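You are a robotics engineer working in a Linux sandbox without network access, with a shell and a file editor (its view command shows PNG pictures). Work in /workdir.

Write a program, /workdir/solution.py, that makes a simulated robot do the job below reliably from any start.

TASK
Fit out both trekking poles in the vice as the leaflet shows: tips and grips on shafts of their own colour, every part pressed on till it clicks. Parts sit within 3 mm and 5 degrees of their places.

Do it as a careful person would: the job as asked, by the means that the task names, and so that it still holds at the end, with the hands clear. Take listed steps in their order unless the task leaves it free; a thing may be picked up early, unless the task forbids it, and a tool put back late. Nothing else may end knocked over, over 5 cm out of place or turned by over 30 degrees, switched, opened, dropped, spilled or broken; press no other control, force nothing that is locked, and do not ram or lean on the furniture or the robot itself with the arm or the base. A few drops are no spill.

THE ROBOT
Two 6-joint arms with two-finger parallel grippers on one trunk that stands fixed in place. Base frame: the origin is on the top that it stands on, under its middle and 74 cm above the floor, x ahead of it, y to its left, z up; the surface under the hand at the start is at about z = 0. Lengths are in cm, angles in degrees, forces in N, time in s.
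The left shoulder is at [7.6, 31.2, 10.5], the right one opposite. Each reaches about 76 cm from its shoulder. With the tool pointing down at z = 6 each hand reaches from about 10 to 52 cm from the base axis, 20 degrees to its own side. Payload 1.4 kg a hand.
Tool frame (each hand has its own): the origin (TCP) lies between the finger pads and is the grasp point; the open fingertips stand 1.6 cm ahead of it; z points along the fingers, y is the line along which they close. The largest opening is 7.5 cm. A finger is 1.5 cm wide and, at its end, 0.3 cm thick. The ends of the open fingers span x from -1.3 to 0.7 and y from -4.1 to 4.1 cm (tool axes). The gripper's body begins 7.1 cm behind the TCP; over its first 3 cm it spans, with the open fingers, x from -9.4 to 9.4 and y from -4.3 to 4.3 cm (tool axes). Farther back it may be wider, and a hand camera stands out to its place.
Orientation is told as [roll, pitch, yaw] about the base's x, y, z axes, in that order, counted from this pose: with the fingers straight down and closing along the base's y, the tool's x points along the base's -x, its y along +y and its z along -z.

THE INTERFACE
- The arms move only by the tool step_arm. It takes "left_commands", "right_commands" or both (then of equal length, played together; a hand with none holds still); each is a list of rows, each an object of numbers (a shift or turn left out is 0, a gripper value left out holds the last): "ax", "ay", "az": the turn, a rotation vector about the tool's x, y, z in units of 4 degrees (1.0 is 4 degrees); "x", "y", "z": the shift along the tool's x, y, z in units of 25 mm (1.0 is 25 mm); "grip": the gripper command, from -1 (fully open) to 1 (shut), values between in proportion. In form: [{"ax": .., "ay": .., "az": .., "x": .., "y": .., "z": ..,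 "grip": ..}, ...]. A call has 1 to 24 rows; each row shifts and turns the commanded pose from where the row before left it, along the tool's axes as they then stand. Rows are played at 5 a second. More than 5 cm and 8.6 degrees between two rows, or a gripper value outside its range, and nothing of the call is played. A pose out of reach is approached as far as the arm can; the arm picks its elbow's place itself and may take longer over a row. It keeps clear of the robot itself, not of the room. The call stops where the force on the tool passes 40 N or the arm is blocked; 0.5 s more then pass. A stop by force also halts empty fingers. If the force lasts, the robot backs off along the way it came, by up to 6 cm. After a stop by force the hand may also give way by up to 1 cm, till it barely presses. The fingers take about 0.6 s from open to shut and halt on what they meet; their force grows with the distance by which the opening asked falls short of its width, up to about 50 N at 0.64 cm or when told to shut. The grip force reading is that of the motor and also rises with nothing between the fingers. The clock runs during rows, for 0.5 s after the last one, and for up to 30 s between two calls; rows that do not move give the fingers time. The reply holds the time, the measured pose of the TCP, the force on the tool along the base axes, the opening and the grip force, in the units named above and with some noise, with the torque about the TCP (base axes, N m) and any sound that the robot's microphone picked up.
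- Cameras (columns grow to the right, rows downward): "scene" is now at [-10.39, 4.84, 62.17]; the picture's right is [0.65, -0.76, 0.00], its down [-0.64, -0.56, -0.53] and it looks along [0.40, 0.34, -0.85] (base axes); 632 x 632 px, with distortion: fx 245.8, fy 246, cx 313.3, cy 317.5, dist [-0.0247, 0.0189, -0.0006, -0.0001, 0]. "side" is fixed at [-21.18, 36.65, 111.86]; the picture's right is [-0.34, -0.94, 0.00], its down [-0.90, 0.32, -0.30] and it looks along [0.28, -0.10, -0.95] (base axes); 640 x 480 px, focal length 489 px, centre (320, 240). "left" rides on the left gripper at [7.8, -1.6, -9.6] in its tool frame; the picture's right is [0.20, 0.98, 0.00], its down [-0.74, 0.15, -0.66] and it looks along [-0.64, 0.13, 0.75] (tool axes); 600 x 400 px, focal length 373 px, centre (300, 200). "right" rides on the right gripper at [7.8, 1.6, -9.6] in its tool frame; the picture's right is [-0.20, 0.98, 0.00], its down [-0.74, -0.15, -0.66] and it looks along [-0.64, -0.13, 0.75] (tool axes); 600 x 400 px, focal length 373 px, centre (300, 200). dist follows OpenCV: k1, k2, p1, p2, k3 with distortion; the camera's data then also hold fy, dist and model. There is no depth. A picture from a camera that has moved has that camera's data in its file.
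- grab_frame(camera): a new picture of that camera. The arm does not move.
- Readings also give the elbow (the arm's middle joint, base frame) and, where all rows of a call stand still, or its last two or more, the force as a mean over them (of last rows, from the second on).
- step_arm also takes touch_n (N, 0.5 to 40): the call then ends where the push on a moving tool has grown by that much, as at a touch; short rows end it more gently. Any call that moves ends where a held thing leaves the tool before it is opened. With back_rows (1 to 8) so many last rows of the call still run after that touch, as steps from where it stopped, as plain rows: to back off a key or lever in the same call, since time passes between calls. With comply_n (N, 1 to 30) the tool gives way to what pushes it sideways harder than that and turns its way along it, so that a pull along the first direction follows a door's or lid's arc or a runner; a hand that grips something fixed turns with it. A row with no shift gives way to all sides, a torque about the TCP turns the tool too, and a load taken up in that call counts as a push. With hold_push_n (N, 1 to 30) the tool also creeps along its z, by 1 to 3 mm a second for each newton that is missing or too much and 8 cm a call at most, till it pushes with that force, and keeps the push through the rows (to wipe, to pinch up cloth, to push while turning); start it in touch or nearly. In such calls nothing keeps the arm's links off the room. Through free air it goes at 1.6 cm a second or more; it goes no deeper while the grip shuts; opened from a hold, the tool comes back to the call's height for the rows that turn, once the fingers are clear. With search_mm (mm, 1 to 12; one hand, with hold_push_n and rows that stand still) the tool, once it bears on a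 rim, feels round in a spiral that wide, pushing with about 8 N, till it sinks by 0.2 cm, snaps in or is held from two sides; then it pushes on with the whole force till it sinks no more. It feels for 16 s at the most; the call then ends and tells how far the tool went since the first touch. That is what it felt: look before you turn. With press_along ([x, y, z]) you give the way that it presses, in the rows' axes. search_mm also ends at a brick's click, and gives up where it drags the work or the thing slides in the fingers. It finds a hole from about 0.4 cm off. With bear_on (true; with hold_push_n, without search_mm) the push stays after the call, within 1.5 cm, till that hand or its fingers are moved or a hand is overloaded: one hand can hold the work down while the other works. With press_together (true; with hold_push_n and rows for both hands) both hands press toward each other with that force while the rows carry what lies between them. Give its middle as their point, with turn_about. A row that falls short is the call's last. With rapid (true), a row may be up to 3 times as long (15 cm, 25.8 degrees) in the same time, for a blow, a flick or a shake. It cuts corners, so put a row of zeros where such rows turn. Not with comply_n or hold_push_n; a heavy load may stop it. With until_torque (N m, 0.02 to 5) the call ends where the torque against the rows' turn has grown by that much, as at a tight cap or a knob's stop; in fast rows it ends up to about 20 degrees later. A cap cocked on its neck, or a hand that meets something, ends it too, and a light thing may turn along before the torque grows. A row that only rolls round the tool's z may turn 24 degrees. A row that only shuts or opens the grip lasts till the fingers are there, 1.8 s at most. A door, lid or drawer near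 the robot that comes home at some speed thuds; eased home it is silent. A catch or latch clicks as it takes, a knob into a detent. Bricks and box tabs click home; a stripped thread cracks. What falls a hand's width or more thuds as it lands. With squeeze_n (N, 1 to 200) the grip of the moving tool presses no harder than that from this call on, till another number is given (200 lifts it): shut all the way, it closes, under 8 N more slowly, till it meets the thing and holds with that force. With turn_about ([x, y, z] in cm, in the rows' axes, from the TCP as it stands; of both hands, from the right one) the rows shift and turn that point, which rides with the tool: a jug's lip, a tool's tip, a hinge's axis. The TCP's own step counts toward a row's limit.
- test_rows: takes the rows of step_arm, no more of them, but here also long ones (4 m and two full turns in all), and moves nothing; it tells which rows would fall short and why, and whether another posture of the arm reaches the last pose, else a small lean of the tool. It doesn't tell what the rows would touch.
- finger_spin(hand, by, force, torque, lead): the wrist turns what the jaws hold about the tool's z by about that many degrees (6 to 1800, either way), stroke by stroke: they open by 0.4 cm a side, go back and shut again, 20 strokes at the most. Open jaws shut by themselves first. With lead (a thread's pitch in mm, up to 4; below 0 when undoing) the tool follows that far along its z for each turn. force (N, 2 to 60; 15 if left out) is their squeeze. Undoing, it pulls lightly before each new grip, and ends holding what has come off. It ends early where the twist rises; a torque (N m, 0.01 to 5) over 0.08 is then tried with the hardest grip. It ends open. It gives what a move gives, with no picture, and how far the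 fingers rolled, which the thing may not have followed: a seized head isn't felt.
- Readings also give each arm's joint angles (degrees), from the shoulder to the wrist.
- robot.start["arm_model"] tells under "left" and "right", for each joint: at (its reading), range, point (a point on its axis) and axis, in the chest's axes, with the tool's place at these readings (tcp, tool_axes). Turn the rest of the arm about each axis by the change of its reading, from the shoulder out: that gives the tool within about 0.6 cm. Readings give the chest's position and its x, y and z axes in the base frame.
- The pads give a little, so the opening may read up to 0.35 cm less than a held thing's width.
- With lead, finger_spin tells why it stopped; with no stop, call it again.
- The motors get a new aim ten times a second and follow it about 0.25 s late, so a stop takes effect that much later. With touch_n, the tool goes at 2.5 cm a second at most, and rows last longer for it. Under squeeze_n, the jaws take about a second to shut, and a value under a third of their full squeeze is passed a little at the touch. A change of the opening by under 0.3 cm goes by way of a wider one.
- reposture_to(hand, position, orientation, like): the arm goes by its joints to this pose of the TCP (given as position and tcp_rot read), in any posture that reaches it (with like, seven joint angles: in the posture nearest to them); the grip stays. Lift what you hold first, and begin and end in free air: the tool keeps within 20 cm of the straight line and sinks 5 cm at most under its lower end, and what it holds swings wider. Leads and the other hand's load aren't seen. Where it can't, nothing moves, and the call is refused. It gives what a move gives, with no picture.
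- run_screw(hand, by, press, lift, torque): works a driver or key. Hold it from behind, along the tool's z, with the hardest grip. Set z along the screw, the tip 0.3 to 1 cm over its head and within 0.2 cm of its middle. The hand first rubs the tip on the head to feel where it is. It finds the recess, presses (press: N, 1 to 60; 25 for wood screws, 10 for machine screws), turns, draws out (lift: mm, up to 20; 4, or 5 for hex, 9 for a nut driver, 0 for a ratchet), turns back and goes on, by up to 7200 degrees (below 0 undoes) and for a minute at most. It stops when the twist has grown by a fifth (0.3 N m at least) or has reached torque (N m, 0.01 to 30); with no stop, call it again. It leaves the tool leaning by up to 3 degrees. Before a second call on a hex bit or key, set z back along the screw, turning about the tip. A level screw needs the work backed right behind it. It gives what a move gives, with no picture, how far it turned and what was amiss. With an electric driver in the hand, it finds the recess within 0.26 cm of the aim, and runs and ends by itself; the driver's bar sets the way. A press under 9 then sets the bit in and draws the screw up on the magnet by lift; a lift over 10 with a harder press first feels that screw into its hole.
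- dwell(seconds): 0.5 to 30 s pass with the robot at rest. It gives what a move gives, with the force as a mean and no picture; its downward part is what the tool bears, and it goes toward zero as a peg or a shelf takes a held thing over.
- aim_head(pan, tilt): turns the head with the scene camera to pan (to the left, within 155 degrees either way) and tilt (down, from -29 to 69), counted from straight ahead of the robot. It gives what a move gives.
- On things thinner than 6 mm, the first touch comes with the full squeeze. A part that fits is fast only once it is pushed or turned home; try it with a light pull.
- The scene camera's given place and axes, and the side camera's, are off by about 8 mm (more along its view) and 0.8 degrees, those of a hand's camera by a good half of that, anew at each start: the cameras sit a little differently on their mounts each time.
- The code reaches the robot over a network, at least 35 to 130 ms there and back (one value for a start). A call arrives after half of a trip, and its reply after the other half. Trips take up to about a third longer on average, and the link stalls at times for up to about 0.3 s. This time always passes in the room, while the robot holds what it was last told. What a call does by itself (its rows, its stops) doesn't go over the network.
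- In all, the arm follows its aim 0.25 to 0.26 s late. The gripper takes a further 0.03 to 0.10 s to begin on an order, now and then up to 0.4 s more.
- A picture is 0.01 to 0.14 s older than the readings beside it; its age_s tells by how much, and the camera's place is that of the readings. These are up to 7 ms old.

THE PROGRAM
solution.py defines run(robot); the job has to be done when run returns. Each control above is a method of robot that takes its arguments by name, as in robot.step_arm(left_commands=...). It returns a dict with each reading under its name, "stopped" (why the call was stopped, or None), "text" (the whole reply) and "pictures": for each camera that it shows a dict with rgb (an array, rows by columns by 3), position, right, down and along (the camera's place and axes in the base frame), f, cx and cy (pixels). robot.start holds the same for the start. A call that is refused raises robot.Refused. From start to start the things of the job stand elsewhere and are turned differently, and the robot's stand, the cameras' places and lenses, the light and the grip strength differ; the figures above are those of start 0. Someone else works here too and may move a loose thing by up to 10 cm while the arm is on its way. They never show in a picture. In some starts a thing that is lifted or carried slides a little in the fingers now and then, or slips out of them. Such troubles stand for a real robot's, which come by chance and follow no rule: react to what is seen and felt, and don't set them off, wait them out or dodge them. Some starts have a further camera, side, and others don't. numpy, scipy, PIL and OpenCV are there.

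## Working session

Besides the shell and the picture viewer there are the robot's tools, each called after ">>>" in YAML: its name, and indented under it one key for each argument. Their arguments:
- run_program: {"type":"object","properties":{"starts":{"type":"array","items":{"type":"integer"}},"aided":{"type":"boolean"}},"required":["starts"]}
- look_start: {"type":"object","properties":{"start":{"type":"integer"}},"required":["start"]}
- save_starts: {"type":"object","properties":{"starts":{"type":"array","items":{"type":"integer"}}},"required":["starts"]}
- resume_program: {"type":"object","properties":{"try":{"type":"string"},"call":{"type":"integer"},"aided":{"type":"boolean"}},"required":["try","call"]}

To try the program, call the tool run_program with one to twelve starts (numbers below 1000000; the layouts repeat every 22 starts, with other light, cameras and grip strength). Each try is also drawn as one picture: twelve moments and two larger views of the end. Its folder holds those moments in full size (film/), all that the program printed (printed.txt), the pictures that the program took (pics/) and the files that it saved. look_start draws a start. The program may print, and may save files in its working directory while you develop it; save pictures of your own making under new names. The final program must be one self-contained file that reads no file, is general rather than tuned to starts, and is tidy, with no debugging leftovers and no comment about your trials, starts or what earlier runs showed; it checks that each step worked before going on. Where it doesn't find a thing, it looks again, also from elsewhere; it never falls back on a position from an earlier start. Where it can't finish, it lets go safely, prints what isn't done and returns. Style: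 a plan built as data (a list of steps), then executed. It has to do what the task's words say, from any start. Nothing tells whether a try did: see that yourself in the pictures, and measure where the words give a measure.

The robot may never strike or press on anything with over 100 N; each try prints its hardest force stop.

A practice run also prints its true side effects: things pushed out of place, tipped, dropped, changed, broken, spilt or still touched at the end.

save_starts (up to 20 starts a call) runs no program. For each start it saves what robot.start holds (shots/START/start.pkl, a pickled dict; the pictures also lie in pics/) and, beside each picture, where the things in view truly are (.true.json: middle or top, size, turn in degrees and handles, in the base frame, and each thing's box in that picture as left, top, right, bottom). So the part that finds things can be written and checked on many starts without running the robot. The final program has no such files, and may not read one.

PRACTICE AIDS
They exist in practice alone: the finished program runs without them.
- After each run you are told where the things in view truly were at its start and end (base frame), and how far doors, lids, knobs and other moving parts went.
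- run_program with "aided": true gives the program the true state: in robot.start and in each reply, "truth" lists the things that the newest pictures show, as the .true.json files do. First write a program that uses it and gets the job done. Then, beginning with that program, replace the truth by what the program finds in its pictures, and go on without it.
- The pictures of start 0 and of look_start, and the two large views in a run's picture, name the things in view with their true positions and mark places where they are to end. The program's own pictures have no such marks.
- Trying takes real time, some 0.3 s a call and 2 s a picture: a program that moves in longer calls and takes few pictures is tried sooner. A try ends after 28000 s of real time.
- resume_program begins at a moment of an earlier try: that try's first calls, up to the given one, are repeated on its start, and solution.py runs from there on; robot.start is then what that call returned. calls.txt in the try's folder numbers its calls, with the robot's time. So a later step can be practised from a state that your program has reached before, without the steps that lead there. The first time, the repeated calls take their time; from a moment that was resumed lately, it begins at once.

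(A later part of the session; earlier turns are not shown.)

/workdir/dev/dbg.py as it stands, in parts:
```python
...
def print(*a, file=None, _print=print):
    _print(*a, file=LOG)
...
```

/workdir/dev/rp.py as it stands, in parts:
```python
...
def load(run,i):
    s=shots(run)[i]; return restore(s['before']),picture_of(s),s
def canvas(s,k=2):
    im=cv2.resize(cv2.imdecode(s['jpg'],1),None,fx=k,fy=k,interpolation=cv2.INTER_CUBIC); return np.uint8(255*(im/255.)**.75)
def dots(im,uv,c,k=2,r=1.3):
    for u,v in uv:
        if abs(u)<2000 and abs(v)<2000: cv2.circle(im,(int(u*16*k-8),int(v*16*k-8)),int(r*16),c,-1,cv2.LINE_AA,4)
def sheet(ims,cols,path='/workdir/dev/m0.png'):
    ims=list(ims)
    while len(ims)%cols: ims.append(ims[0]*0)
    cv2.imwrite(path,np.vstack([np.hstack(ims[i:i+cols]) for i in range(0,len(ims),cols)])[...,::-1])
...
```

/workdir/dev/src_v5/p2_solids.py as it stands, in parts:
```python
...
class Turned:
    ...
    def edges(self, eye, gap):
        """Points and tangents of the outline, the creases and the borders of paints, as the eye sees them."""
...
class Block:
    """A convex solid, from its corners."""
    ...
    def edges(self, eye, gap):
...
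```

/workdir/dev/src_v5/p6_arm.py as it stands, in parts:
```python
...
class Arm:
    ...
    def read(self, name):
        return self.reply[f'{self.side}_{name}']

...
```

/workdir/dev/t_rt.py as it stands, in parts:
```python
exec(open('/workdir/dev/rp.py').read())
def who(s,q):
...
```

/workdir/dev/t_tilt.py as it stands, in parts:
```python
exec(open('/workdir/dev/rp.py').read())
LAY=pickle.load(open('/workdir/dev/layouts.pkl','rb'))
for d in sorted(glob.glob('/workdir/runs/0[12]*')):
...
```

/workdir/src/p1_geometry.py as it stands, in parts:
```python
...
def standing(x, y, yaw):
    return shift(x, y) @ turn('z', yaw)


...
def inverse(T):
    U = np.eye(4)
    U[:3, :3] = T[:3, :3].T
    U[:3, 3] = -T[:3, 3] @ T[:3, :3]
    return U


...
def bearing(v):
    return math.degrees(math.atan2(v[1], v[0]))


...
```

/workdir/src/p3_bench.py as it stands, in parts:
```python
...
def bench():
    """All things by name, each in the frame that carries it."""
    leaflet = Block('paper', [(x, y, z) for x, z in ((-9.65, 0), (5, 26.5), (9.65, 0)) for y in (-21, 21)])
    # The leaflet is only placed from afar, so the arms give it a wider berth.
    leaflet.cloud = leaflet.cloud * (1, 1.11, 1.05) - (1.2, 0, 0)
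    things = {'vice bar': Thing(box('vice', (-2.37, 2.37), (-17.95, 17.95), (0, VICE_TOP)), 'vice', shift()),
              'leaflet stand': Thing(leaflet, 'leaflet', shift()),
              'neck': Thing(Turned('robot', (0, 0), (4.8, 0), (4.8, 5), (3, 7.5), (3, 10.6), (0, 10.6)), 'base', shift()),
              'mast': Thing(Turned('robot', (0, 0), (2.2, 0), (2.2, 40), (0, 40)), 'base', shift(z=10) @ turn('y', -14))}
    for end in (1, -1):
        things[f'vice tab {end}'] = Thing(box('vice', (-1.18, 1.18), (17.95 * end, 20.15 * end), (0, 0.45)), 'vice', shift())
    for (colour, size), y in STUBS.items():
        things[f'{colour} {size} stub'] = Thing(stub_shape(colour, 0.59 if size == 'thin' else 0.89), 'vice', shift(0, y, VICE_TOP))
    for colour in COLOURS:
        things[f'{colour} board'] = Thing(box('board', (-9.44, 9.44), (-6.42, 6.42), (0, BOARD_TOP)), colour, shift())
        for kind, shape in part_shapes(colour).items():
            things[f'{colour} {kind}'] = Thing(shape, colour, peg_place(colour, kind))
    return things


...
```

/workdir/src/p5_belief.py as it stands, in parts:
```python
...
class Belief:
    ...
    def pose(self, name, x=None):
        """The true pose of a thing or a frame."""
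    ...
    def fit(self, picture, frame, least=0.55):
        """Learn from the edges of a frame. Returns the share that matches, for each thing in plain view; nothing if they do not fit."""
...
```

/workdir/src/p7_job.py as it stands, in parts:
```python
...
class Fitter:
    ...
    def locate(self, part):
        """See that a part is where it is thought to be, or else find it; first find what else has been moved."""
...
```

```bash
cd /workdir; export OMP_NUM_THREADS=1; sed -n 1,12p src/p2_solids.py; sed -n 72,127p src/p2_solids.py; cat > dev/t_lf5.py <<'E'
exec(open('/workdir/dev/rp.py').read())
LAY=pickle.load(open('/workdir/dev/layouts.pkl','rb'))
def sheet_shape(): return Block('paper',[(x+d,y,z) for x,z in ((-9.65,0),(5,26.5)) for d in (0,.3) for y in(-21,21)])
ims=[]
for run,idx in eval(sys.argv[1]):
  for i in idx:
    B,pic,s=load(run,i); B.things['leaflet stand'].shape=sheet_shape(); L=LAY[int(run.split('start')[1])%22]
    T0=B.pose('leaflet'); t0=time.time(); ok=B.fit(pic,'leaflet'); e=B.edges(pic,'leaflet')
    true=inverse(standing(*L['vice']))@standing(*L['leaflet']); err=lambda T:(lambda D:np.r_[D[:2,3],bearing(D[:3,0])])(inverse(true)@inverse(B.pose('vice'))@T)
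    print(run,i,len(e['uv']),ok,err(T0),'>',err(B.pose('leaflet')),'%.1fs'%(time.time()-t0))
    im=canvas(s,1)
    if len(e['uv']):
        off,q=pic.locate(e,2); g=(q>.3)&(abs(off)<1.8); dots(im,e['uv'][g],(0,255,0),1); dots(im,e['uv'][~g],(255,0,0),1)
    ims.append(cv2.resize(np.ascontiguousarray(im[::-1,::-1]),(450,300)))
sheet(ims[:9],3)
E
python3 dev/t_lf5.py "[('023_start58',(24,26,28,30,32,34)),('020_start15',(27,29,31))]"
```

```text
# ---------------------------------------------------------------- solids

PAINTS = {'table': (228, 196, 146), 'board': (138, 93, 60), 'vice': (107, 113, 117), 'paper': (240, 225, 200),
          'red': (200, 42, 30), 'blue': (42, 82, 145), 'steel': (225, 212, 190), 'black': (42, 40, 37),
          'grey': (92, 90, 84), 'robot': (80, 71, 60), 'hollow': (20, 19, 17)}
PAINT = {name: i for i, name in enumerate(PAINTS)}
RGB = np.array(list(PAINTS.values()), float)


class Turned:
            seen = (lower != upper) & (below[0] * above[1] > below[1] * above[0])
            if self.paint[i] != self.paint[i - 1] or below @ above < 0.3:
                seen |= lower & upper
            found += [(i, facing + angle, 0) for angle in angles[seen]]
        place, angle, upright = np.array(found).T
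        i = place.astype(int)
        step = self.knots[i + 1] - self.knots[i]
        r, z = (self.knots[i] + (place - i)[:, None] * step).T
        c, s = np.cos(angle), np.sin(angle)
        along = np.where(upright[:, None], np.c_[step[:, 0] * c, step[:, 0] * s, step[:, 1]], np.c_[-s, c, 0 * c])
        return np.c_[r * c, r * s, z], unit(along)


class Block:
    """A convex solid, from its corners."""

    def __init__(self, paint, corners):
        self.corners, self.paint = np.array(corners, float), PAINT[paint]
        hull = ConvexHull(self.corners)
        self.planes = hull.equations
        self.faces = np.unique(self.planes.round(5), axis=0)
        low, high = self.corners.min(0), self.corners.max(0)
        self.middle = (low + high) / 2
        self.bound = np.linalg.norm(self.corners - self.middle, axis=1).max()
        self.ridges = [(*self.corners[np.delete(hull.simplices[f], j)], f, g)
                       for f, near in enumerate(hull.neighbors) for j, g in enumerate(near)
                       if f < g and self.planes[f, :3] @ self.planes[g, :3] < 0.99999]
        cloud = grid(*(np.linspace(a, b, math.ceil((b - a) / 2) + 1) for a, b in zip(low, high)))
        outer = np.any([self.gap(cloud + step) > 0.3 for step in 2 * np.r_[np.eye(3), -np.eye(3)[:2]]], 0)
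        self.cloud = cloud[(self.gap(cloud) < 0.3) & outer]

    def gap(self, points):
        """How far points lie outside, at least."""
        return (self.faces[:, :3] @ points.T + self.faces[:, 3:]).max(0)

    def hit(self, eye, rays):
        rate = rays @ self.planes[:, :3].T
        t = -(self.planes[:, :3] @ eye + self.planes[:, 3]) / np.where(rate == 0, 1e-12, rate)
        enter = np.where(rate < 0, t, -np.inf)
        near, far = enter.max(1), np.where(rate >= 0, t, np.inf).min(1)
        return (np.where((near < far) & (near > 0), near, np.inf), np.full(len(rays), self.paint),
                self.planes[enter.argmax(1), :3])

    def edges(self, eye, gap):
        front = self.planes[:, :3] @ eye + self.planes[:, 3] > 0
        points, along = [], []
        for a, b, f, g in self.ridges:
            if front[f] != front[g] or (front[f] and self.planes[f, :3] @ self.planes[g, :3] < 0.3):
                n = max(1, round(np.linalg.norm(b - a) / gap / 2))
                points.append(a + np.outer((np.arange(n) + 0.5) / n, b - a))
                along.append(np.tile(unit(b - a), (n, 1)))
        return np.concatenate(points), np.concatenate(along)


def box(paint, xs, ys, zs):
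    return Block(paint, grid(xs, ys, zs))
023_start58 24 0 {} [-0.58 -0.88 -4.53] > [-0.58 -0.88 -4.53] 0.0s
023_start58 26 38 {} [-0.48 -1.07 -4.56] > [-0.48 -1.07 -4.56] 0.3s
023_start58 28 60 {} [-0.53 -1.11 -4.57] > [-0.53 -1.11 -4.57] 0.3s
023_start58 30 54 {} [-0.45 -0.94 -4.37] > [-0.45 -0.94 -4.37] 0.2s
023_start58 32 41 {} [-0.45 -0.94 -4.39] > [-0.45 -0.94 -4.39] 0.2s
023_start58 34 99 {} [-0.46 -0.88 -4.42] > [-0.46 -0.88 -4.42] 0.3s
020_start15 27 68 {} [ 1.4 -1.2 -1.2] > [ 1.4 -1.2 -1.2] 0.3s
020_start15 29 43 {} [ 1.4 -1.2 -1.2] > [ 1.4 -1.2 -1.2] 0.2s
020_start15 31 71 {} [ 1.5  -0.88 -0.76] > [ 1.5  -0.88 -0.76] 0.4s
```

View /workdir/dev/m0.png

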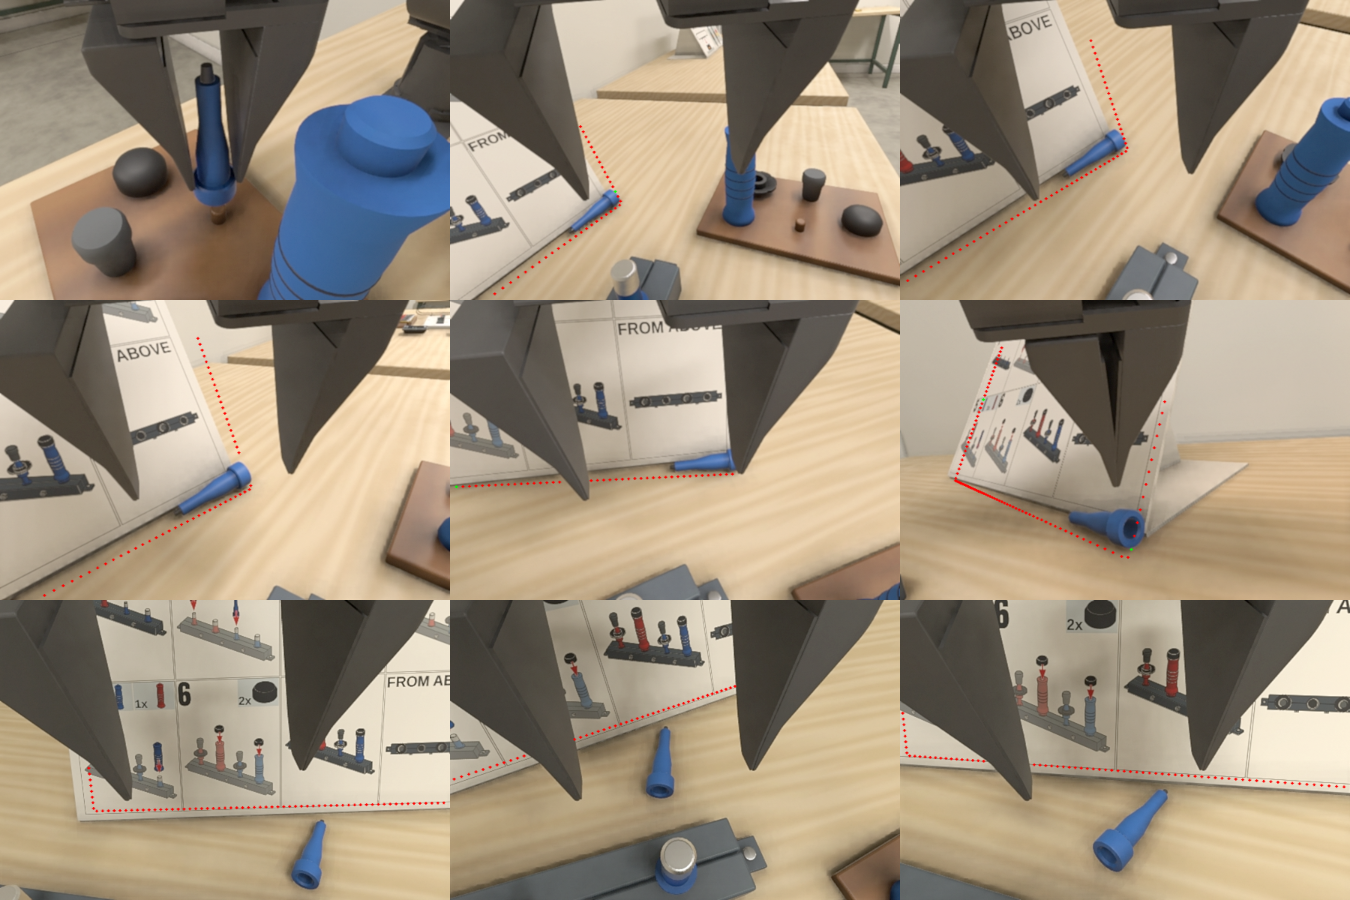

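```bash
cd /workdir && ls && wc -l src/*.py && ls runs | tail -20
```

```text
dev
pics
runs
shots
solution.py
src
start0
  178 src/p1_geometry.py
  127 src/p2_solids.py
   99 src/p3_bench.py
  227 src/p4_pictures.py
  171 src/p5_belief.py
  117 src/p5b_stray.py
  221 src/p6_arm.py
  594 src/p7_job.py
 1734 total
020_start20
020_start25
021_start22
021_start23
021_start26
021_start28
021_start29
021_start42
022_start29
022_start31
022_start32
022_start33
022_start34
022_start35
022_start39
022_start41
023_start45
023_start46
023_start58
023_start64
```

```bash
cd /workdir && cat src/p6_arm.py src/p7_job.py | head -c 29000
```

```text
# ---------------------------------------------------------------- moving the arm

class Arm:
    """One arm, steered in true poses."""

    def __init__(self, robot, side, belief):
        self.robot, self.side, self.belief, self.reply = robot, side, belief, robot.start
        self.linkage = Linkage(side)
        self.body = Body(self.linkage.sign)
        self.q, self.opening = self.linkage.joints(self.reading()), self.read('gripper_width')
        self.mount = inverse(self.reading()) @ Picture(robot.start, side).given
        self.resting, self.load, self.tuned = self.q, None, False
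        belief.add_arm(self)

    def read(self, name):
        return self.reply[f'{self.side}_{name}']

    def reading(self):
        roll, pitch, yaw = self.read('tcp_rot')
        return shift(*self.read('position')) @ turn('z', yaw) @ turn('y', pitch) @ turn('x', roll) @ DOWN

    def tool(self):
        return self.belief.pose(self.side)

    def joints_for(self, tool):
        return self.belief.joints_for(self.side, tool)

    def solids(self, q):
        return self.body.solids(self.belief.links(self.side, q), self.opening)

    def facing(self, point):
        return bearing(point - self.linkage.base)

    def reach(self, point):
        return np.linalg.norm((point - self.linkage.base)[..., :2], axis=-1)

    def note(self, reply, reading):
        q = self.linkage.joints(reading)
        self.belief.forget_stray(self.side, np.abs(q - self.q).max())
        self.q, self.opening = q, self.read('gripper_width')
        heard = str(reply.get('heard'))
        self.belief.clicked = 'snap' in heard or self.belief.clicked and 'pop' not in heard

    def photo(self):
        reply = self.robot.grab_frame(camera=self.side)
        picture = Picture(reply, self.side)
        self.note(reply, picture.given @ inverse(self.mount))
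        return picture

    def play(self, rows, **options):
        self.reply = self.robot.step_arm(**{self.side + '_commands': rows}, **options)
        self.note(self.reply, self.reading())
        if self.load and (self.opening < 0.3 or 'left the tool' in str(self.reply['stopped'])):
            self.load = None
            raise Trouble('it has slipped out of the fingers')
        return self.reply['stopped']

    def rows(self, path):
        """The rows that lead through a list of joint angles."""
        poses = [self.linkage.links(q)[-1] for q in path]
        steps = [between(shift(), inverse(a) @ b) / spread(2.5, 2.5, 2.5, 4, 4, 4) for a, b in zip(poses, poses[1:])]
        return [dict(zip(('x', 'y', 'z', 'ax', 'ay', 'az'), map(float, step))) for step in steps]

    def sweep(self, q0, q1, pace):
        """Joint angles evenly from q0 to q1, at most pace cm or twice as many degrees apart."""
        poses = [self.linkage.links(q)[-1] for q in np.linspace(q0, q1, 7)]
        distance, angle = np.max([apart(a, b) for a, b in zip(poses, poses[1:])], 0) * 6
        return np.linspace(q0, q1, math.ceil(max(distance, angle / 2, 1e-3) / pace) + 1)

    def glide(self, goal, pace=2.4, **options):
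        """Move the joints to the goal, starting and ending gently."""
        start = self.q
        count = len(self.sweep(start, goal, pace))
        stops = np.linspace(start, goal, math.ceil(count / 23) + 1)
        for a, b in zip(stops, stops[1:]):
            shares = (1 - np.cos(np.linspace(0, math.pi, math.ceil(count / (len(stops) - 1)) + 2))) / 2
            stopped = self.play(self.rows([a + (b - a) * s for s in shares]), **options)
            if stopped:
                raise Trouble(f'the arm was stopped: {stopped}')

    def line(self, tool, pace):
        """Joint angles along a straight line to a true pose."""
        start = self.tool()
        distance, angle = apart(start, tool)
        shares = np.linspace(0, 1, min(24, math.ceil(max(distance, angle / 2, 1e-3) / pace)) + 1)
        path = [self.joints_for(nudge(start, between(start, tool) * s)) for s in shares[1:]]
        if any(q is None for q in path):
            raise Trouble('a pose is out of reach')
        return [self.q] + path

    def slide(self, tool, pace=0.8, **options):
        stopped = self.play(self.rows(self.line(tool, pace)), **options)
        if stopped:
            raise Trouble(f'the arm was stopped: {stopped}')

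    def feel(self, tool, force):
        """Go straight to a true pose unless the hand meets that force; returns whether it did."""
        return bool(self.play(self.rows(self.line(tool, 0.2)), touch_n=force))

    def open_to(self, width):
        self.play([{'grip': float(np.clip(1 - width / 3.75, -1, 1))}])

    def obstacles(self, but=()):
        """Points on everything that the arm must keep off. While it works, the other arm rests."""
        belief, other = self.belief, self.belief.arms[SIDES[self.side == 'left']]
        solids = [solid for name, solid in belief.solids().items()
                  if name not in but and not (self.load and belief.things[name].frame == 'part')]
        solids += other.solids(other.resting)
        pegs = [moved(belief.pose(colour) @ peg_place(colour, kind), [(0, 0, 1.6)])
                for colour in COLOURS for kind in ('tip', 'grip', 'cap')]
        points = np.concatenate([moved(T, shape.cloud) for shape, T in solids] + pegs + [moved(belief.pose('vice'), WALLS)])
        return points[self.reach(points) < 75]

    def room(self, q, cloud, opening=None):
        """The least gaps from the hand with its load to the table or a cloud of points, from the hand to its
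        own arm, and from the arm to the cloud."""
        body, links = self.body, self.belief.links(self.side, q)
        hand = body.finger_solids(shift(), opening or self.opening) + [(block, shift()) for block in body.hand]
        hand += [(self.load, self.belief.rests['part'][1])] if self.load else []
        gaps = []
        for points in (cloud, np.concatenate([moved(links[name], own) for name, own in body.own.items()])):
            near = moved(inverse(links['tool']), points)
            near = near[(np.abs(near + (0, 0, 4)) < (16, 10, 20)).all(1)]
            gaps.append(min(block.gap(moved(inverse(T), near)).min(initial=5) for block, T in hand))
        gaps[0] = min(gaps[0], moved(links['tool'], body.corners)[:, 2].min(), moved(links['tool'], body.tips)[:, 2].min() + 2)
        return np.array(gaps + [min(block.gap(moved(inverse(links[name]), cloud)).min() for name, block in body.links.items())])

    def options(self, candidates, cloud, opening=None, wanted=2.0):
        """Of candidates (cost, true tool poses, choice), those that the arm can follow: (cost, joint angles, choice).

        They come cheapest first; it adds to the cost to be near a joint's end or nearer than wanted to anything.
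        """
        queue = [(cost, n, False, poses, choice) for n, (cost, poses, choice) in enumerate(candidates)]
        heapq.heapify(queue)
        while queue:
            cost, n, checked, path, choice = heapq.heappop(queue)
            if checked:
                yield cost, path, choice
                continue
            path = [self.joints_for(T) for T in path]
            leeway = min(map(self.linkage.leeway, path))
            if leeway > 2:
                shares = np.min([self.room(q, cloud, opening) for q in path], 0) / (wanted, 2.2, 2.2)
                cost += np.maximum(0, 1 - shares) ** 2 @ (40, 15, 30)
                cost += max(0, 6 - leeway) + max(0, 35 - min(q[2] for q in path)) / 4
                if shares.min() > 0.12:
                    heapq.heappush(queue, (cost, n, True, path, choice))

    def first_allowed(self, options, tries=8):
        """The first of the options that the robot itself does not refuse and to which there is a way, or None."""
        for option in itertools.islice(options, tries):
            if self.allowed(*option[1][:2]) and self.route(self.q, option[1][0]):
                return option
        return None

    def raised(self, q, height, reach=(0, 99)):
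        """Joint angles with the tool at least so high and drawn within reach, leaning no more than it must."""
        tool = self.linkage.links(q)[-1]
        out = tool[:2, 3] - self.linkage.base[:2]
        spot = np.r_[self.linkage.base[:2] + unit(out) * np.clip(np.linalg.norm(out), *reach), max(height, tool[2, 3])]
        if np.linalg.norm(spot - tool[:3, 3]) < 0.5:
            return q
        yaw, tilt = bearing(tool[:3, 1]) - 90, math.degrees(math.atan2(-tool[2, 0], -tool[2, 2]))
        for share, lean in itertools.product((1, 0.5, 0), (0, 3, 6, 10, -5, 15, 20, -10, 25, 30, -20, 40, 50, -30, 60, -45, 75, 90)):
            lifted = self.linkage.joints(pointing(spot, bearing(out) + share * wrapped(yaw - bearing(out)), tilt + lean))
            if self.linkage.leeway(lifted) > 3:
                return lifted
        return q

    def route(self, start, goal):
        """The stops of a way from start to goal that keeps off everything, as low as that allows; None if there is none."""
        cloud, tools = self.obstacles(), [self.linkage.links(q)[-1] for q in (start, goal)]
        rooms = [np.maximum(self.room(q, cloud) - 0.2, 0.1) for q in (start, goal)]
        room_at = functools.cache(lambda *q: self.room(np.array(q), cloud))

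        def roomy(q, widening, share):
            """Whether there is a share of the room wanted; near its ends the way may be as tight as these are."""
            tool = self.linkage.links(q)[-1]
            wanted = [(2.5, 2.0, 1.2)] + [room + widening * apart(end, tool)[0] for end, room in zip(tools, rooms)]
            return (room_at(*q) >= share * np.min(wanted, 0)).all()

        def clear(stops, demands):
            return all(roomy(q, *demands) for a, b in zip(stops, stops[1:]) for q in self.sweep(a, b, 1.5)[1:-1])

        ways = [[start, goal]]
        for height, reach in itertools.product(range(10, 32, 3), ((13, 99), (15, 18))):
            ups = [[q, self.raised(q, min(height, tool[2, 3] + 7)), self.raised(q, height, reach)] for q, tool in zip((start, goal), tools)]
            ways.append(ups[0] + ups[1][::-1])
        for demands, stops in itertools.product(((0.3, 1), (0.15, 1), (0.08, 1), (0.08, 0.8), (0.08, 0.6), (0.08, 0.4)), ways):
            if clear(stops, demands):
                for i in range(len(stops) - 2, 0, -1):
                    if clear([stops[i - 1], stops[i + 1]], demands):
                        del stops[i]
                return stops
        return None

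    def travel(self, goal):
        stops = goal is not None and self.route(self.q, goal)
        if not stops:
            raise Trouble('there is no clear way')
        for stop in stops[1:]:
            self.glide(stop)

    def rest(self):
        """Take the hand high up, and as far off to its own side as there is room."""
        cloud = self.obstacles()
        poses = [standing(*self.linkage.base[:2], yaw * self.linkage.sign) @ pointing((19, 0, 22), 0, 15) for yaw in (55, 40, 25, 10, 0)]
        self.resting = max(map(self.linkage.joints, poses), key=lambda q: min(4, *self.room(q, cloud)[::2]))
        if np.abs(self.q - self.resting).max() > 3:
            self.travel(self.resting)

    def allowed(self, *path):
        """Whether the robot would follow these joint angles, coming from high above, with a little to spare."""
        last = self.linkage.links(path[-1])[-1]
        nearer = self.linkage.joints(shift(*unit((self.linkage.base - last[:3, 3]) * (1, 1, 0)) * 0.5) @ last)
        stops = [self.q, self.raised(self.q, 22, (15, 99)), self.raised(path[0], 22, (15, 99)), path[0]]
        way = [q for a, b, n in zip(stops, stops[1:], (4, 9, 4)) for q in np.linspace(a, b, n, endpoint=False)]
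        reply = self.robot.test_rows(**{self.side + '_commands': self.rows([*way, *path, nearer])})
        return 'short' not in reply['text']


# ---------------------------------------------------------------- choosing how to move a part

@dataclass
class Kind:
    """How a kind of part is held and where it goes."""
    stub: str       # the stub whose pile it joins
    entry: float    # the height of what it goes over
    seat: float     # the height of its foot once it is home
    holds: tuple    # how far above its foot the pads take it; the first is the one for pressing it on
    opening: float  # how far the fingers open around it
    above: float    # from how far above the hand comes down on it
    rests: tuple    # the tilts at which it can lie, also propped up
    halfway: float  # the tilt at which it is let go when it cannot be stood up in one move


KINDS = {'tip': Kind('thin', 7.5, 5.8, (2.05, 3.4, 5.2, 6.2), 3.6, 3.0, (0, 78, 97), 97),
         'basket': Kind('thin', 13.0, 6.95, (1.2,), 6.4, 2.0, (0, 25, 155, 180), 80),
         'foot': Kind('thin', 13.0, 10.55, (2.3, 2.9), 4.3, 2.8, (0, 82, 180), 82),
         'grip': Kind('thick', 7.5, 4.5, (5.8, 3.5, 8), 5.8, 3.0, (0, 78, 91), 91),
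         'cap': Kind('thick', 16.4, 15.5, (1.15,), 5.3, 2.4, (0, 90, 150, 180), 90)}
PARTS = [f'{colour} {kind}' for kind in KINDS for colour in COLOURS]
TWISTS = np.arange(-112, 113, 7)


def holding(hold, lean):
    """The tool's pose in the frame of a part that it holds."""
    return pointing((0, 0, hold), 0, lean) @ shift(0.25, 0, -0.9)


def threading(stub, spec, way, height):
    """The pose of a part at a height over its stub.

    The way is (yaw, swing, slant): well above its seat, a loose ring may be swung and slanted to spare the wrist.
    """
    yaw, swing, slant = way
    share = np.interp(height - spec.seat, (3, 6), (0, 1))
    return standing(*stub[:2], yaw + share * swing) @ shift(z=height + 0.8) @ turn('y', -share * slant) @ shift(z=-0.8)


def peek(options):
    """The cost of the first of some options, and all of them again; None if there are none."""
    first = next(options, None)
    return first and (first[0], itertools.chain([first], options))


class Planner:
    """The ways in which an arm can take a part from where it is now, and put it elsewhere."""

    def __init__(self, arm, part):
        belief, (colour, kind) = arm.belief, part.split()
        self.arm, self.spec, self.shape = arm, KINDS[kind], belief.things[part].shape
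        self.source, self.stub = belief.pose(part), belief.pose(f'{colour} {self.spec.stub} stub')[:3, 3]
        self.tall = [solid for name, solid in belief.solids().items() if name.endswith('grip') and name != part]
        self.cloud, points = arm.obstacles([part]), moved(self.source, self.shape.cloud)
        self.middle, self.floor, self.upright = points.mean(0), points[:, 2].min(), abs(self.source[2, 2]) > 0.98
        beside = lambda point, radius: np.linalg.norm((self.cloud - point)[:, :2], axis=1) < radius
        pile = beside(self.stub, 2.7) & (self.cloud[:, 2] > VICE_TOP + 0.1)
        self.around_stub = self.cloud[~pile]
        self.around_source = self.cloud[~(beside(self.middle, self.shape.bound + 4) & (self.cloud[:, 2] < self.floor + 0.4))]
        spots = moved(belief.pose('vice'), grid(np.arange(-10, 30, 3), np.arange(-57, 58, 3), (0,)))
        spots = spots[np.abs(arm.reach(spots) - 31) < 17]
        low = np.r_[self.cloud[self.cloud[:, 2] < 8], arm.body.own['base']]
        free = cKDTree(low[:, :2]).query(spots[:, :2])[0]
        costs = np.linalg.norm(spots - self.stub, axis=1) / 5 + np.maximum(0, 11 - free)
        self.spots = [(costs[i], spots[i]) for i in np.argsort(costs) if free[i] > 5][:24]

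    def grasps(self, holds):
        """Yields (lean on the part, the tool's pose in the part's frame, the yaws at which it can be taken so)."""
        yaws = self.arm.facing(self.middle) + TWISTS if self.upright else bearing(self.source[:3, 2]) + np.array([0, 180])
        for hold, lean in itertools.product(holds, range(-175, 181, 5)):
            fitting = [yaw for yaw in yaws if -36 < wrapped(lean - tilt_of(self.source, yaw)) < 51]
            if fitting:
                frame = respun(self.source, fitting[0])
                tool = frame @ holding(hold, lean)
                spare = moved(tool, self.arm.body.tips)[:, 2].min() - self.floor - 0.15
                yield lean, inverse(frame) @ shift(z=max(0, -spare)) @ tool, fitting

    def takes(self, hand, yaws):
        """Options to take the part, by yaw and opening.

        It costs to twist the wrist, to have a grip stand in the view, and to open the fingers less for a part that lies in a gap.
        """
        points, candidates = moved(self.source, self.shape.cloud[::5]), []
        for yaw in yaws:
            tool = respun(self.source, yaw) @ hand
            eye = (tool @ self.arm.mount)[:3, 3]
            hidden = np.mean(cast(self.tall, eye, unit(points - eye))[0] < np.linalg.norm(points - eye, axis=1) - 0.5)
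            cost = abs(wrapped(yaw - self.arm.facing(self.middle))) / 30 + 6 * hidden
            candidates.append((cost, [shift(z=self.spec.above) @ tool, tool], yaw))
        openings = [(0, self.spec.opening)] + [(8, self.shape.width(hand[2, 3]) + 1)] * (not self.upright)
        return heapq.merge(*(self.arm.options([(cost + more, poses, (yaw, opening)) for cost, poses, yaw in candidates], self.around_source, opening)
                             for more, opening in openings), key=lambda option: option[0])

    def mounts(self, hand):
        """Options to press the part on, by way. The hand must lean so that its camera sees the stub from above."""
        lean, spec, candidates = -tilt_of(hand @ DOWN, 0), self.spec, []
        for twist, slant in itertools.product(TWISTS if -14 < lean < 44 else (), (0, 9) if spec.entry > spec.seat + 6 else (0,)):
            way = self.arm.facing(self.stub) + twist, -np.clip(twist, -4 * slant, 4 * slant), slant
            cost = abs(lean) / 3 + max(0, lean - 25) / 2 + abs(twist) / 20 + slant / 2 + (self.arm.reach(self.stub) / 22) ** 2
            candidates.append((cost, [threading(self.stub, spec, way, z) @ hand for z in (spec.entry + 1.5, spec.seat - 0.5)], way))
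        return self.arm.options(candidates, self.around_stub, spec.opening)

    def stands(self, hand, tilt):
        """Options to let the part go on a free spot of the table at a tilt, by its pose. It must be easy to take from there."""
        arm, lean, candidates = self.arm, -tilt_of(hand @ DOWN, 0), []
        tilt = math.copysign(tilt, lean)
        tool = self.shape.resting(np.zeros(3), 0, tilt) @ hand
        fall = max(0, 0.7 - moved(tool, arm.body.corners)[:, 2].min(), 0.1 - moved(tool, arm.body.tips)[:, 2].min())
        if fall > (2.5 if tilt else 0.4):
            return iter(())
        for (cost, spot), twist in itertools.product(self.spots, (0, -30, 30, -60, 60, -90, 90)):
            yaw = arm.facing(spot) + twist
            pose = self.shape.resting(spot + fall * UP, yaw, tilt)
            again = pointing(spot + 2.5 * UP, bearing(-pose[:3, 2]) if tilt % 180 else arm.facing(spot), 42 if tilt else 15)
            candidates.append((cost + abs(twist) / 30 + 8 * fall, [shift(z=2.5) @ pose @ hand, pose @ hand, again], pose))
        return arm.options(candidates, self.cloud, self.spec.opening)

    def puts(self, hand, aim):
        """Options to bring the part onto its stub (aim 0) or, failing that, as near to upright as may be (aims 1 to 3)."""
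        return self.stands(hand, (0, self.spec.halfway, 180)[aim - 1]) if aim else self.mounts(hand)

    def moves(self, aim):
        """Yields (cost, the tool's pose in the part's frame, options to take it, options to put it)."""
        for lean, hand, yaws in self.grasps(self.spec.holds if aim else self.spec.holds[:1]):
            if aim or -14 < lean < 44:
                takes = peek(self.takes(hand, yaws))
                puts = takes and peek(self.puts(hand, aim))
                if puts:
                    yield takes[0] + puts[0], hand, takes[1], puts[1]

    def shoves(self):
        """Options to push the part into the open with shut fingers, by the tool's pose behind it and the stroke."""
        arm, points, others, candidates = self.arm, moved(self.source, self.shape.cloud), cKDTree(self.around_source), []
        for heading in range(0, 360, 20):
            way = turn('z', heading)[:3, 0]
            gaps = [others.query(points + way * distance)[0].min() for distance in (0, 2, 4, 6)]
            if min(gaps) > min(gaps[0] - 0.3, 1):
                behind = np.r_[(self.middle + way * (((points - self.middle) @ way).min() - 1.3))[:2], self.floor + 0.6]
                cost = 3 * max(0, 6 - gaps[-1]) + abs(arm.reach(self.middle + 6 * way) - 28) / 2
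                for twist, lean in itertools.product(range(-90, 91, 30), (0, 20, 40)):
                    tool = pointing(behind, arm.facing(behind) + twist, lean) @ shift(z=-1.6)
                    candidates.append((cost + abs(twist) / 60, [shift(z=4) @ tool, tool, shift(*7 * way) @ tool], (tool, 7 * way)))
        return arm.options(candidates, self.around_source, 0.1)


# ---------------------------------------------------------------- the job

class Fitter:
    def __init__(self, robot):
        self.robot, self.belief = robot, Belief()
        self.arms, self.arm = [Arm(robot, side, self.belief) for side in SIDES], None
        self.last_seen, self.finds, self.troubles, self.attempts, self.patience = {}, [], 0, 0, 0

    def whim(self):
        """A random cost that grows with the troubles over a part, so that what keeps failing is done in another way."""
        return 1.5 * np.clip(self.troubles - 1, 0, 8) * self.belief.random.normal()

    # ------------------------------------------------------------ looking

    def survey(self, scene, frames=('vice', 'leaflet', *COLOURS)):
        """Find frames roughly in a picture of the scene camera; returns whether all of them show well."""
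        found = []
        for frame in frames:
            y = self.belief.pose('vice')[1, 3]
            area = {'vice': (5, 40, -45, 45), 'leaflet': (28, 56, y - 25, y + 25),
                    'red': (-5, 45, y + 18, y + 55), 'blue': (-5, 45, y - 55, y - 18)}[frame]
            found.append(self.spot(frame, scene, scene.given, area))
        return all(found)

    def spot(self, frame, picture, camera, area):
        """Start a frame afresh where it shows best in an area; returns whether it shows well."""
        kinds = [kind for kind in KINDS if frame in COLOURS and self.belief.things[f'{frame} {kind}'].frame == frame]
        yaws = np.arange(-30, 31, 1.5) if frame == 'vice' else np.arange(-60, 61, 4)
        screens = [solid for arm in self.arms for solid in arm.solids(arm.q) if frame == 'leaflet']
        *place, score = find(picture, camera, stencil(frame, kinds), area, yaws, screens)
        if score > 0.45 or frame not in self.belief.rests:
            self.belief.attach(frame, 'base', standing(*place), spread(1.5, 1.5, 0, 0, 0, 2 if frame == 'vice' else 5))
        return score > 0.45

    def overview(self):
        """A picture of the scene camera with the arms out of its way."""
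        self.park()
        return Picture(self.robot.grab_frame(camera='scene'), 'scene')

    def view(self, target, lowest, aside=False):
        """A picture from where the hand camera sees a point well, if need be from aside, with the fingers well clear."""
        arm, cloud, candidates = self.arm, self.arm.obstacles(), []
        out = (target - arm.linkage.base)[:2]
        screens = cKDTree(cloud[(np.linalg.norm((cloud - target)[:, :2], axis=1) > 3) & (cloud[:, 2] > target[2] + 1.5)])
        for z, lean, back, twist in grid(lowest + np.array([0, 2, 4, 7, 10]), (-35, -20, -8, 0, 10, 20, 30), (0, 3, 6, 9, 13, 18), (-35, 0, 20, 50)):
            spot = np.r_[target[:2] - unit(out) * min(back, np.linalg.norm(out) - 11), z]
            tool = pointing(spot, bearing(out) + twist * arm.linkage.sign, lean)
            seen = moved(inverse(tool @ arm.mount), target)
            passes = screens.query(np.linspace(target, (tool @ arm.mount)[:3, 3], 12)[2:])[0].min()
            cost = np.linalg.norm(seen) + 40 * np.linalg.norm(seen[:2] / seen[2]) + 6 * max(0, 2.5 - passes)
            cost += max(0, -8 - lean) / 4 + 8 * ((abs(twist) > 30) != aside) + self.whim() / 3
            candidates.append((cost, [tool], None))
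        found = arm.first_allowed(arm.options(candidates, cloud, wanted=4), 20)
        if not found:
            raise Trouble('there is no place to look from')
        arm.travel(found[1][0])
        return arm.photo()

    def lose(self, part):
        self.last_seen[part] = self.belief.pose(part)[:3, 3] * (1, 1, 0)
        self.belief.things[part].frame = 'lost'

    def check(self, picture, frame):
        """Fit a frame and return how well its things show; it is a trouble if a board lacks one of its parts."""
        shares = self.belief.fit(picture, frame)
        if np.median([*shares.values()] or [0]) < 0.45:
            return {}
        for part in PARTS:
            if frame in COLOURS and shares.get(part, 1) < 0.2 and self.belief.in_view(picture, part):
                self.lose(part)
                raise Trouble(f'the {part} has been moved')
        return shares

    def measure(self, frame, target, lowest):
        """Look at a point of the vice or a board and fit that frame; where it is not as thought, find it again."""
        belief = self.belief
        for attempt in range(3):
            picture = self.view(moved(belief.pose(frame), target), lowest, attempt == 1)
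            if self.check(picture, frame):
                return
            x, y, _ = belief.pose(frame)[:3, 3]
            if self.spot(frame, picture, belief.pose(picture.camera), (x - 13, x + 13, y - 13, y + 13)) and self.check(picture, frame):
                return
            self.survey(self.overview(), [frame])
        raise Trouble(f'the {frame} frame is not to be found')

    def use(self, arm):
        """Make an arm the working one; the first time, tune its joints on the vice and its camera on its fingers."""
        if self.arm not in (None, arm):
            self.arm.rest()
        self.arm = arm
        if arm.tuned:
            return
        spots = grid((0,), np.arange(-13, 7) * arm.linkage.sign, (4,))
        for lowest, reach in ((17, 21), (13, 14)):
            self.measure('vice', spots[np.abs(arm.reach(moved(self.belief.pose('vice'), spots)) - reach).argmin()], lowest)
            for width in (3, 7.5):
                arm.open_to(width)
                arm.tuned |= bool(self.belief.fit(arm.photo(), arm.side))
        if not arm.tuned:
            raise Trouble('the camera does not see the fingers')

    def nearest(self, spot):
        """The arm that looks at a spot most easily."""
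        return min(self.arms, key=lambda arm: abs(arm.reach(spot) - 22) + 15 * (arm is not self.arm))

    def confirm(self, part, others=()):
        """Look at a loose part afresh; returns whether it lies as thought, upside down or as other guesses say. If not, it is lost."""
        pose, shape = self.belief.pose(part), self.belief.things[part].shape
        guesses = [('base', T, spread(0.35, 0.35, 0.15, 3, 3, 3)) for T in (pose, pose @ shift(z=shape.top) @ turn('y', 180))]
        self.use(self.nearest(pose[:3, 3]))
        for aside in (True, False):
            picture = self.view(moved(pose, shape.middle), moved(pose, shape.cloud)[:, 2].max() + 5, aside)
            if self.belief.settle(picture, part, [*guesses, *others], 0.7):
                return True
        self.belief.things[part].frame = 'lost'
        return False

    def seek_on_stub(self, part):
        """See whether a part that was lost near its stub has dropped onto it, or hangs askew from its top."""
        belief, spec, stub = self.belief, KINDS[part.split()[1]], self.stub(part)
        if np.linalg.norm((stub - self.last_seen[part])[:2]) > 3:
            return False
        self.use(self.nearest(stub))
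        picture = self.view(np.r_[stub[:2], spec.seat + 2], spec.entry + belief.things[part].shape.top + 2)
        belief.fit(picture, 'vice')
        x, y, _ = self.stub(part)
        guesses = [('base', shift(x, y, z), spread(0.15, 0.15, 0.5, 3, 3, 0)) for z in np.arange(spec.seat, spec.entry + 0.5)]
        guesses += [('base', standing(x, y, yaw) @ shift(z=spec.entry - 0.4) @ turn('y', tilt), spread(0.15, 0.15, 0.2, 7, 7, 7))
                    for tilt, yaw in grid((20, 40), range(0, 360, 30))]
        return belief.settle(picture, part, guesses, 0.65) and self.confirm(part, guesses)

    def seek(self, part, views):
        """Search for a lost part in up to so many views, and see how it lies; returns whether it is found.

        A spot at which it has often been found to no avail is passed over.
        """
        belief, shape, tilts = self.belief, self.belief.things[part].shape, KINDS[part.split()[1]].rests
        search = Search(belief, self.last_seen[part])
        for view in range(views):
            with contextlib.suppress(Trouble):
                if view == 4:
                    search.note(Evidence(belief, self.overview(), shape), False)
            
```

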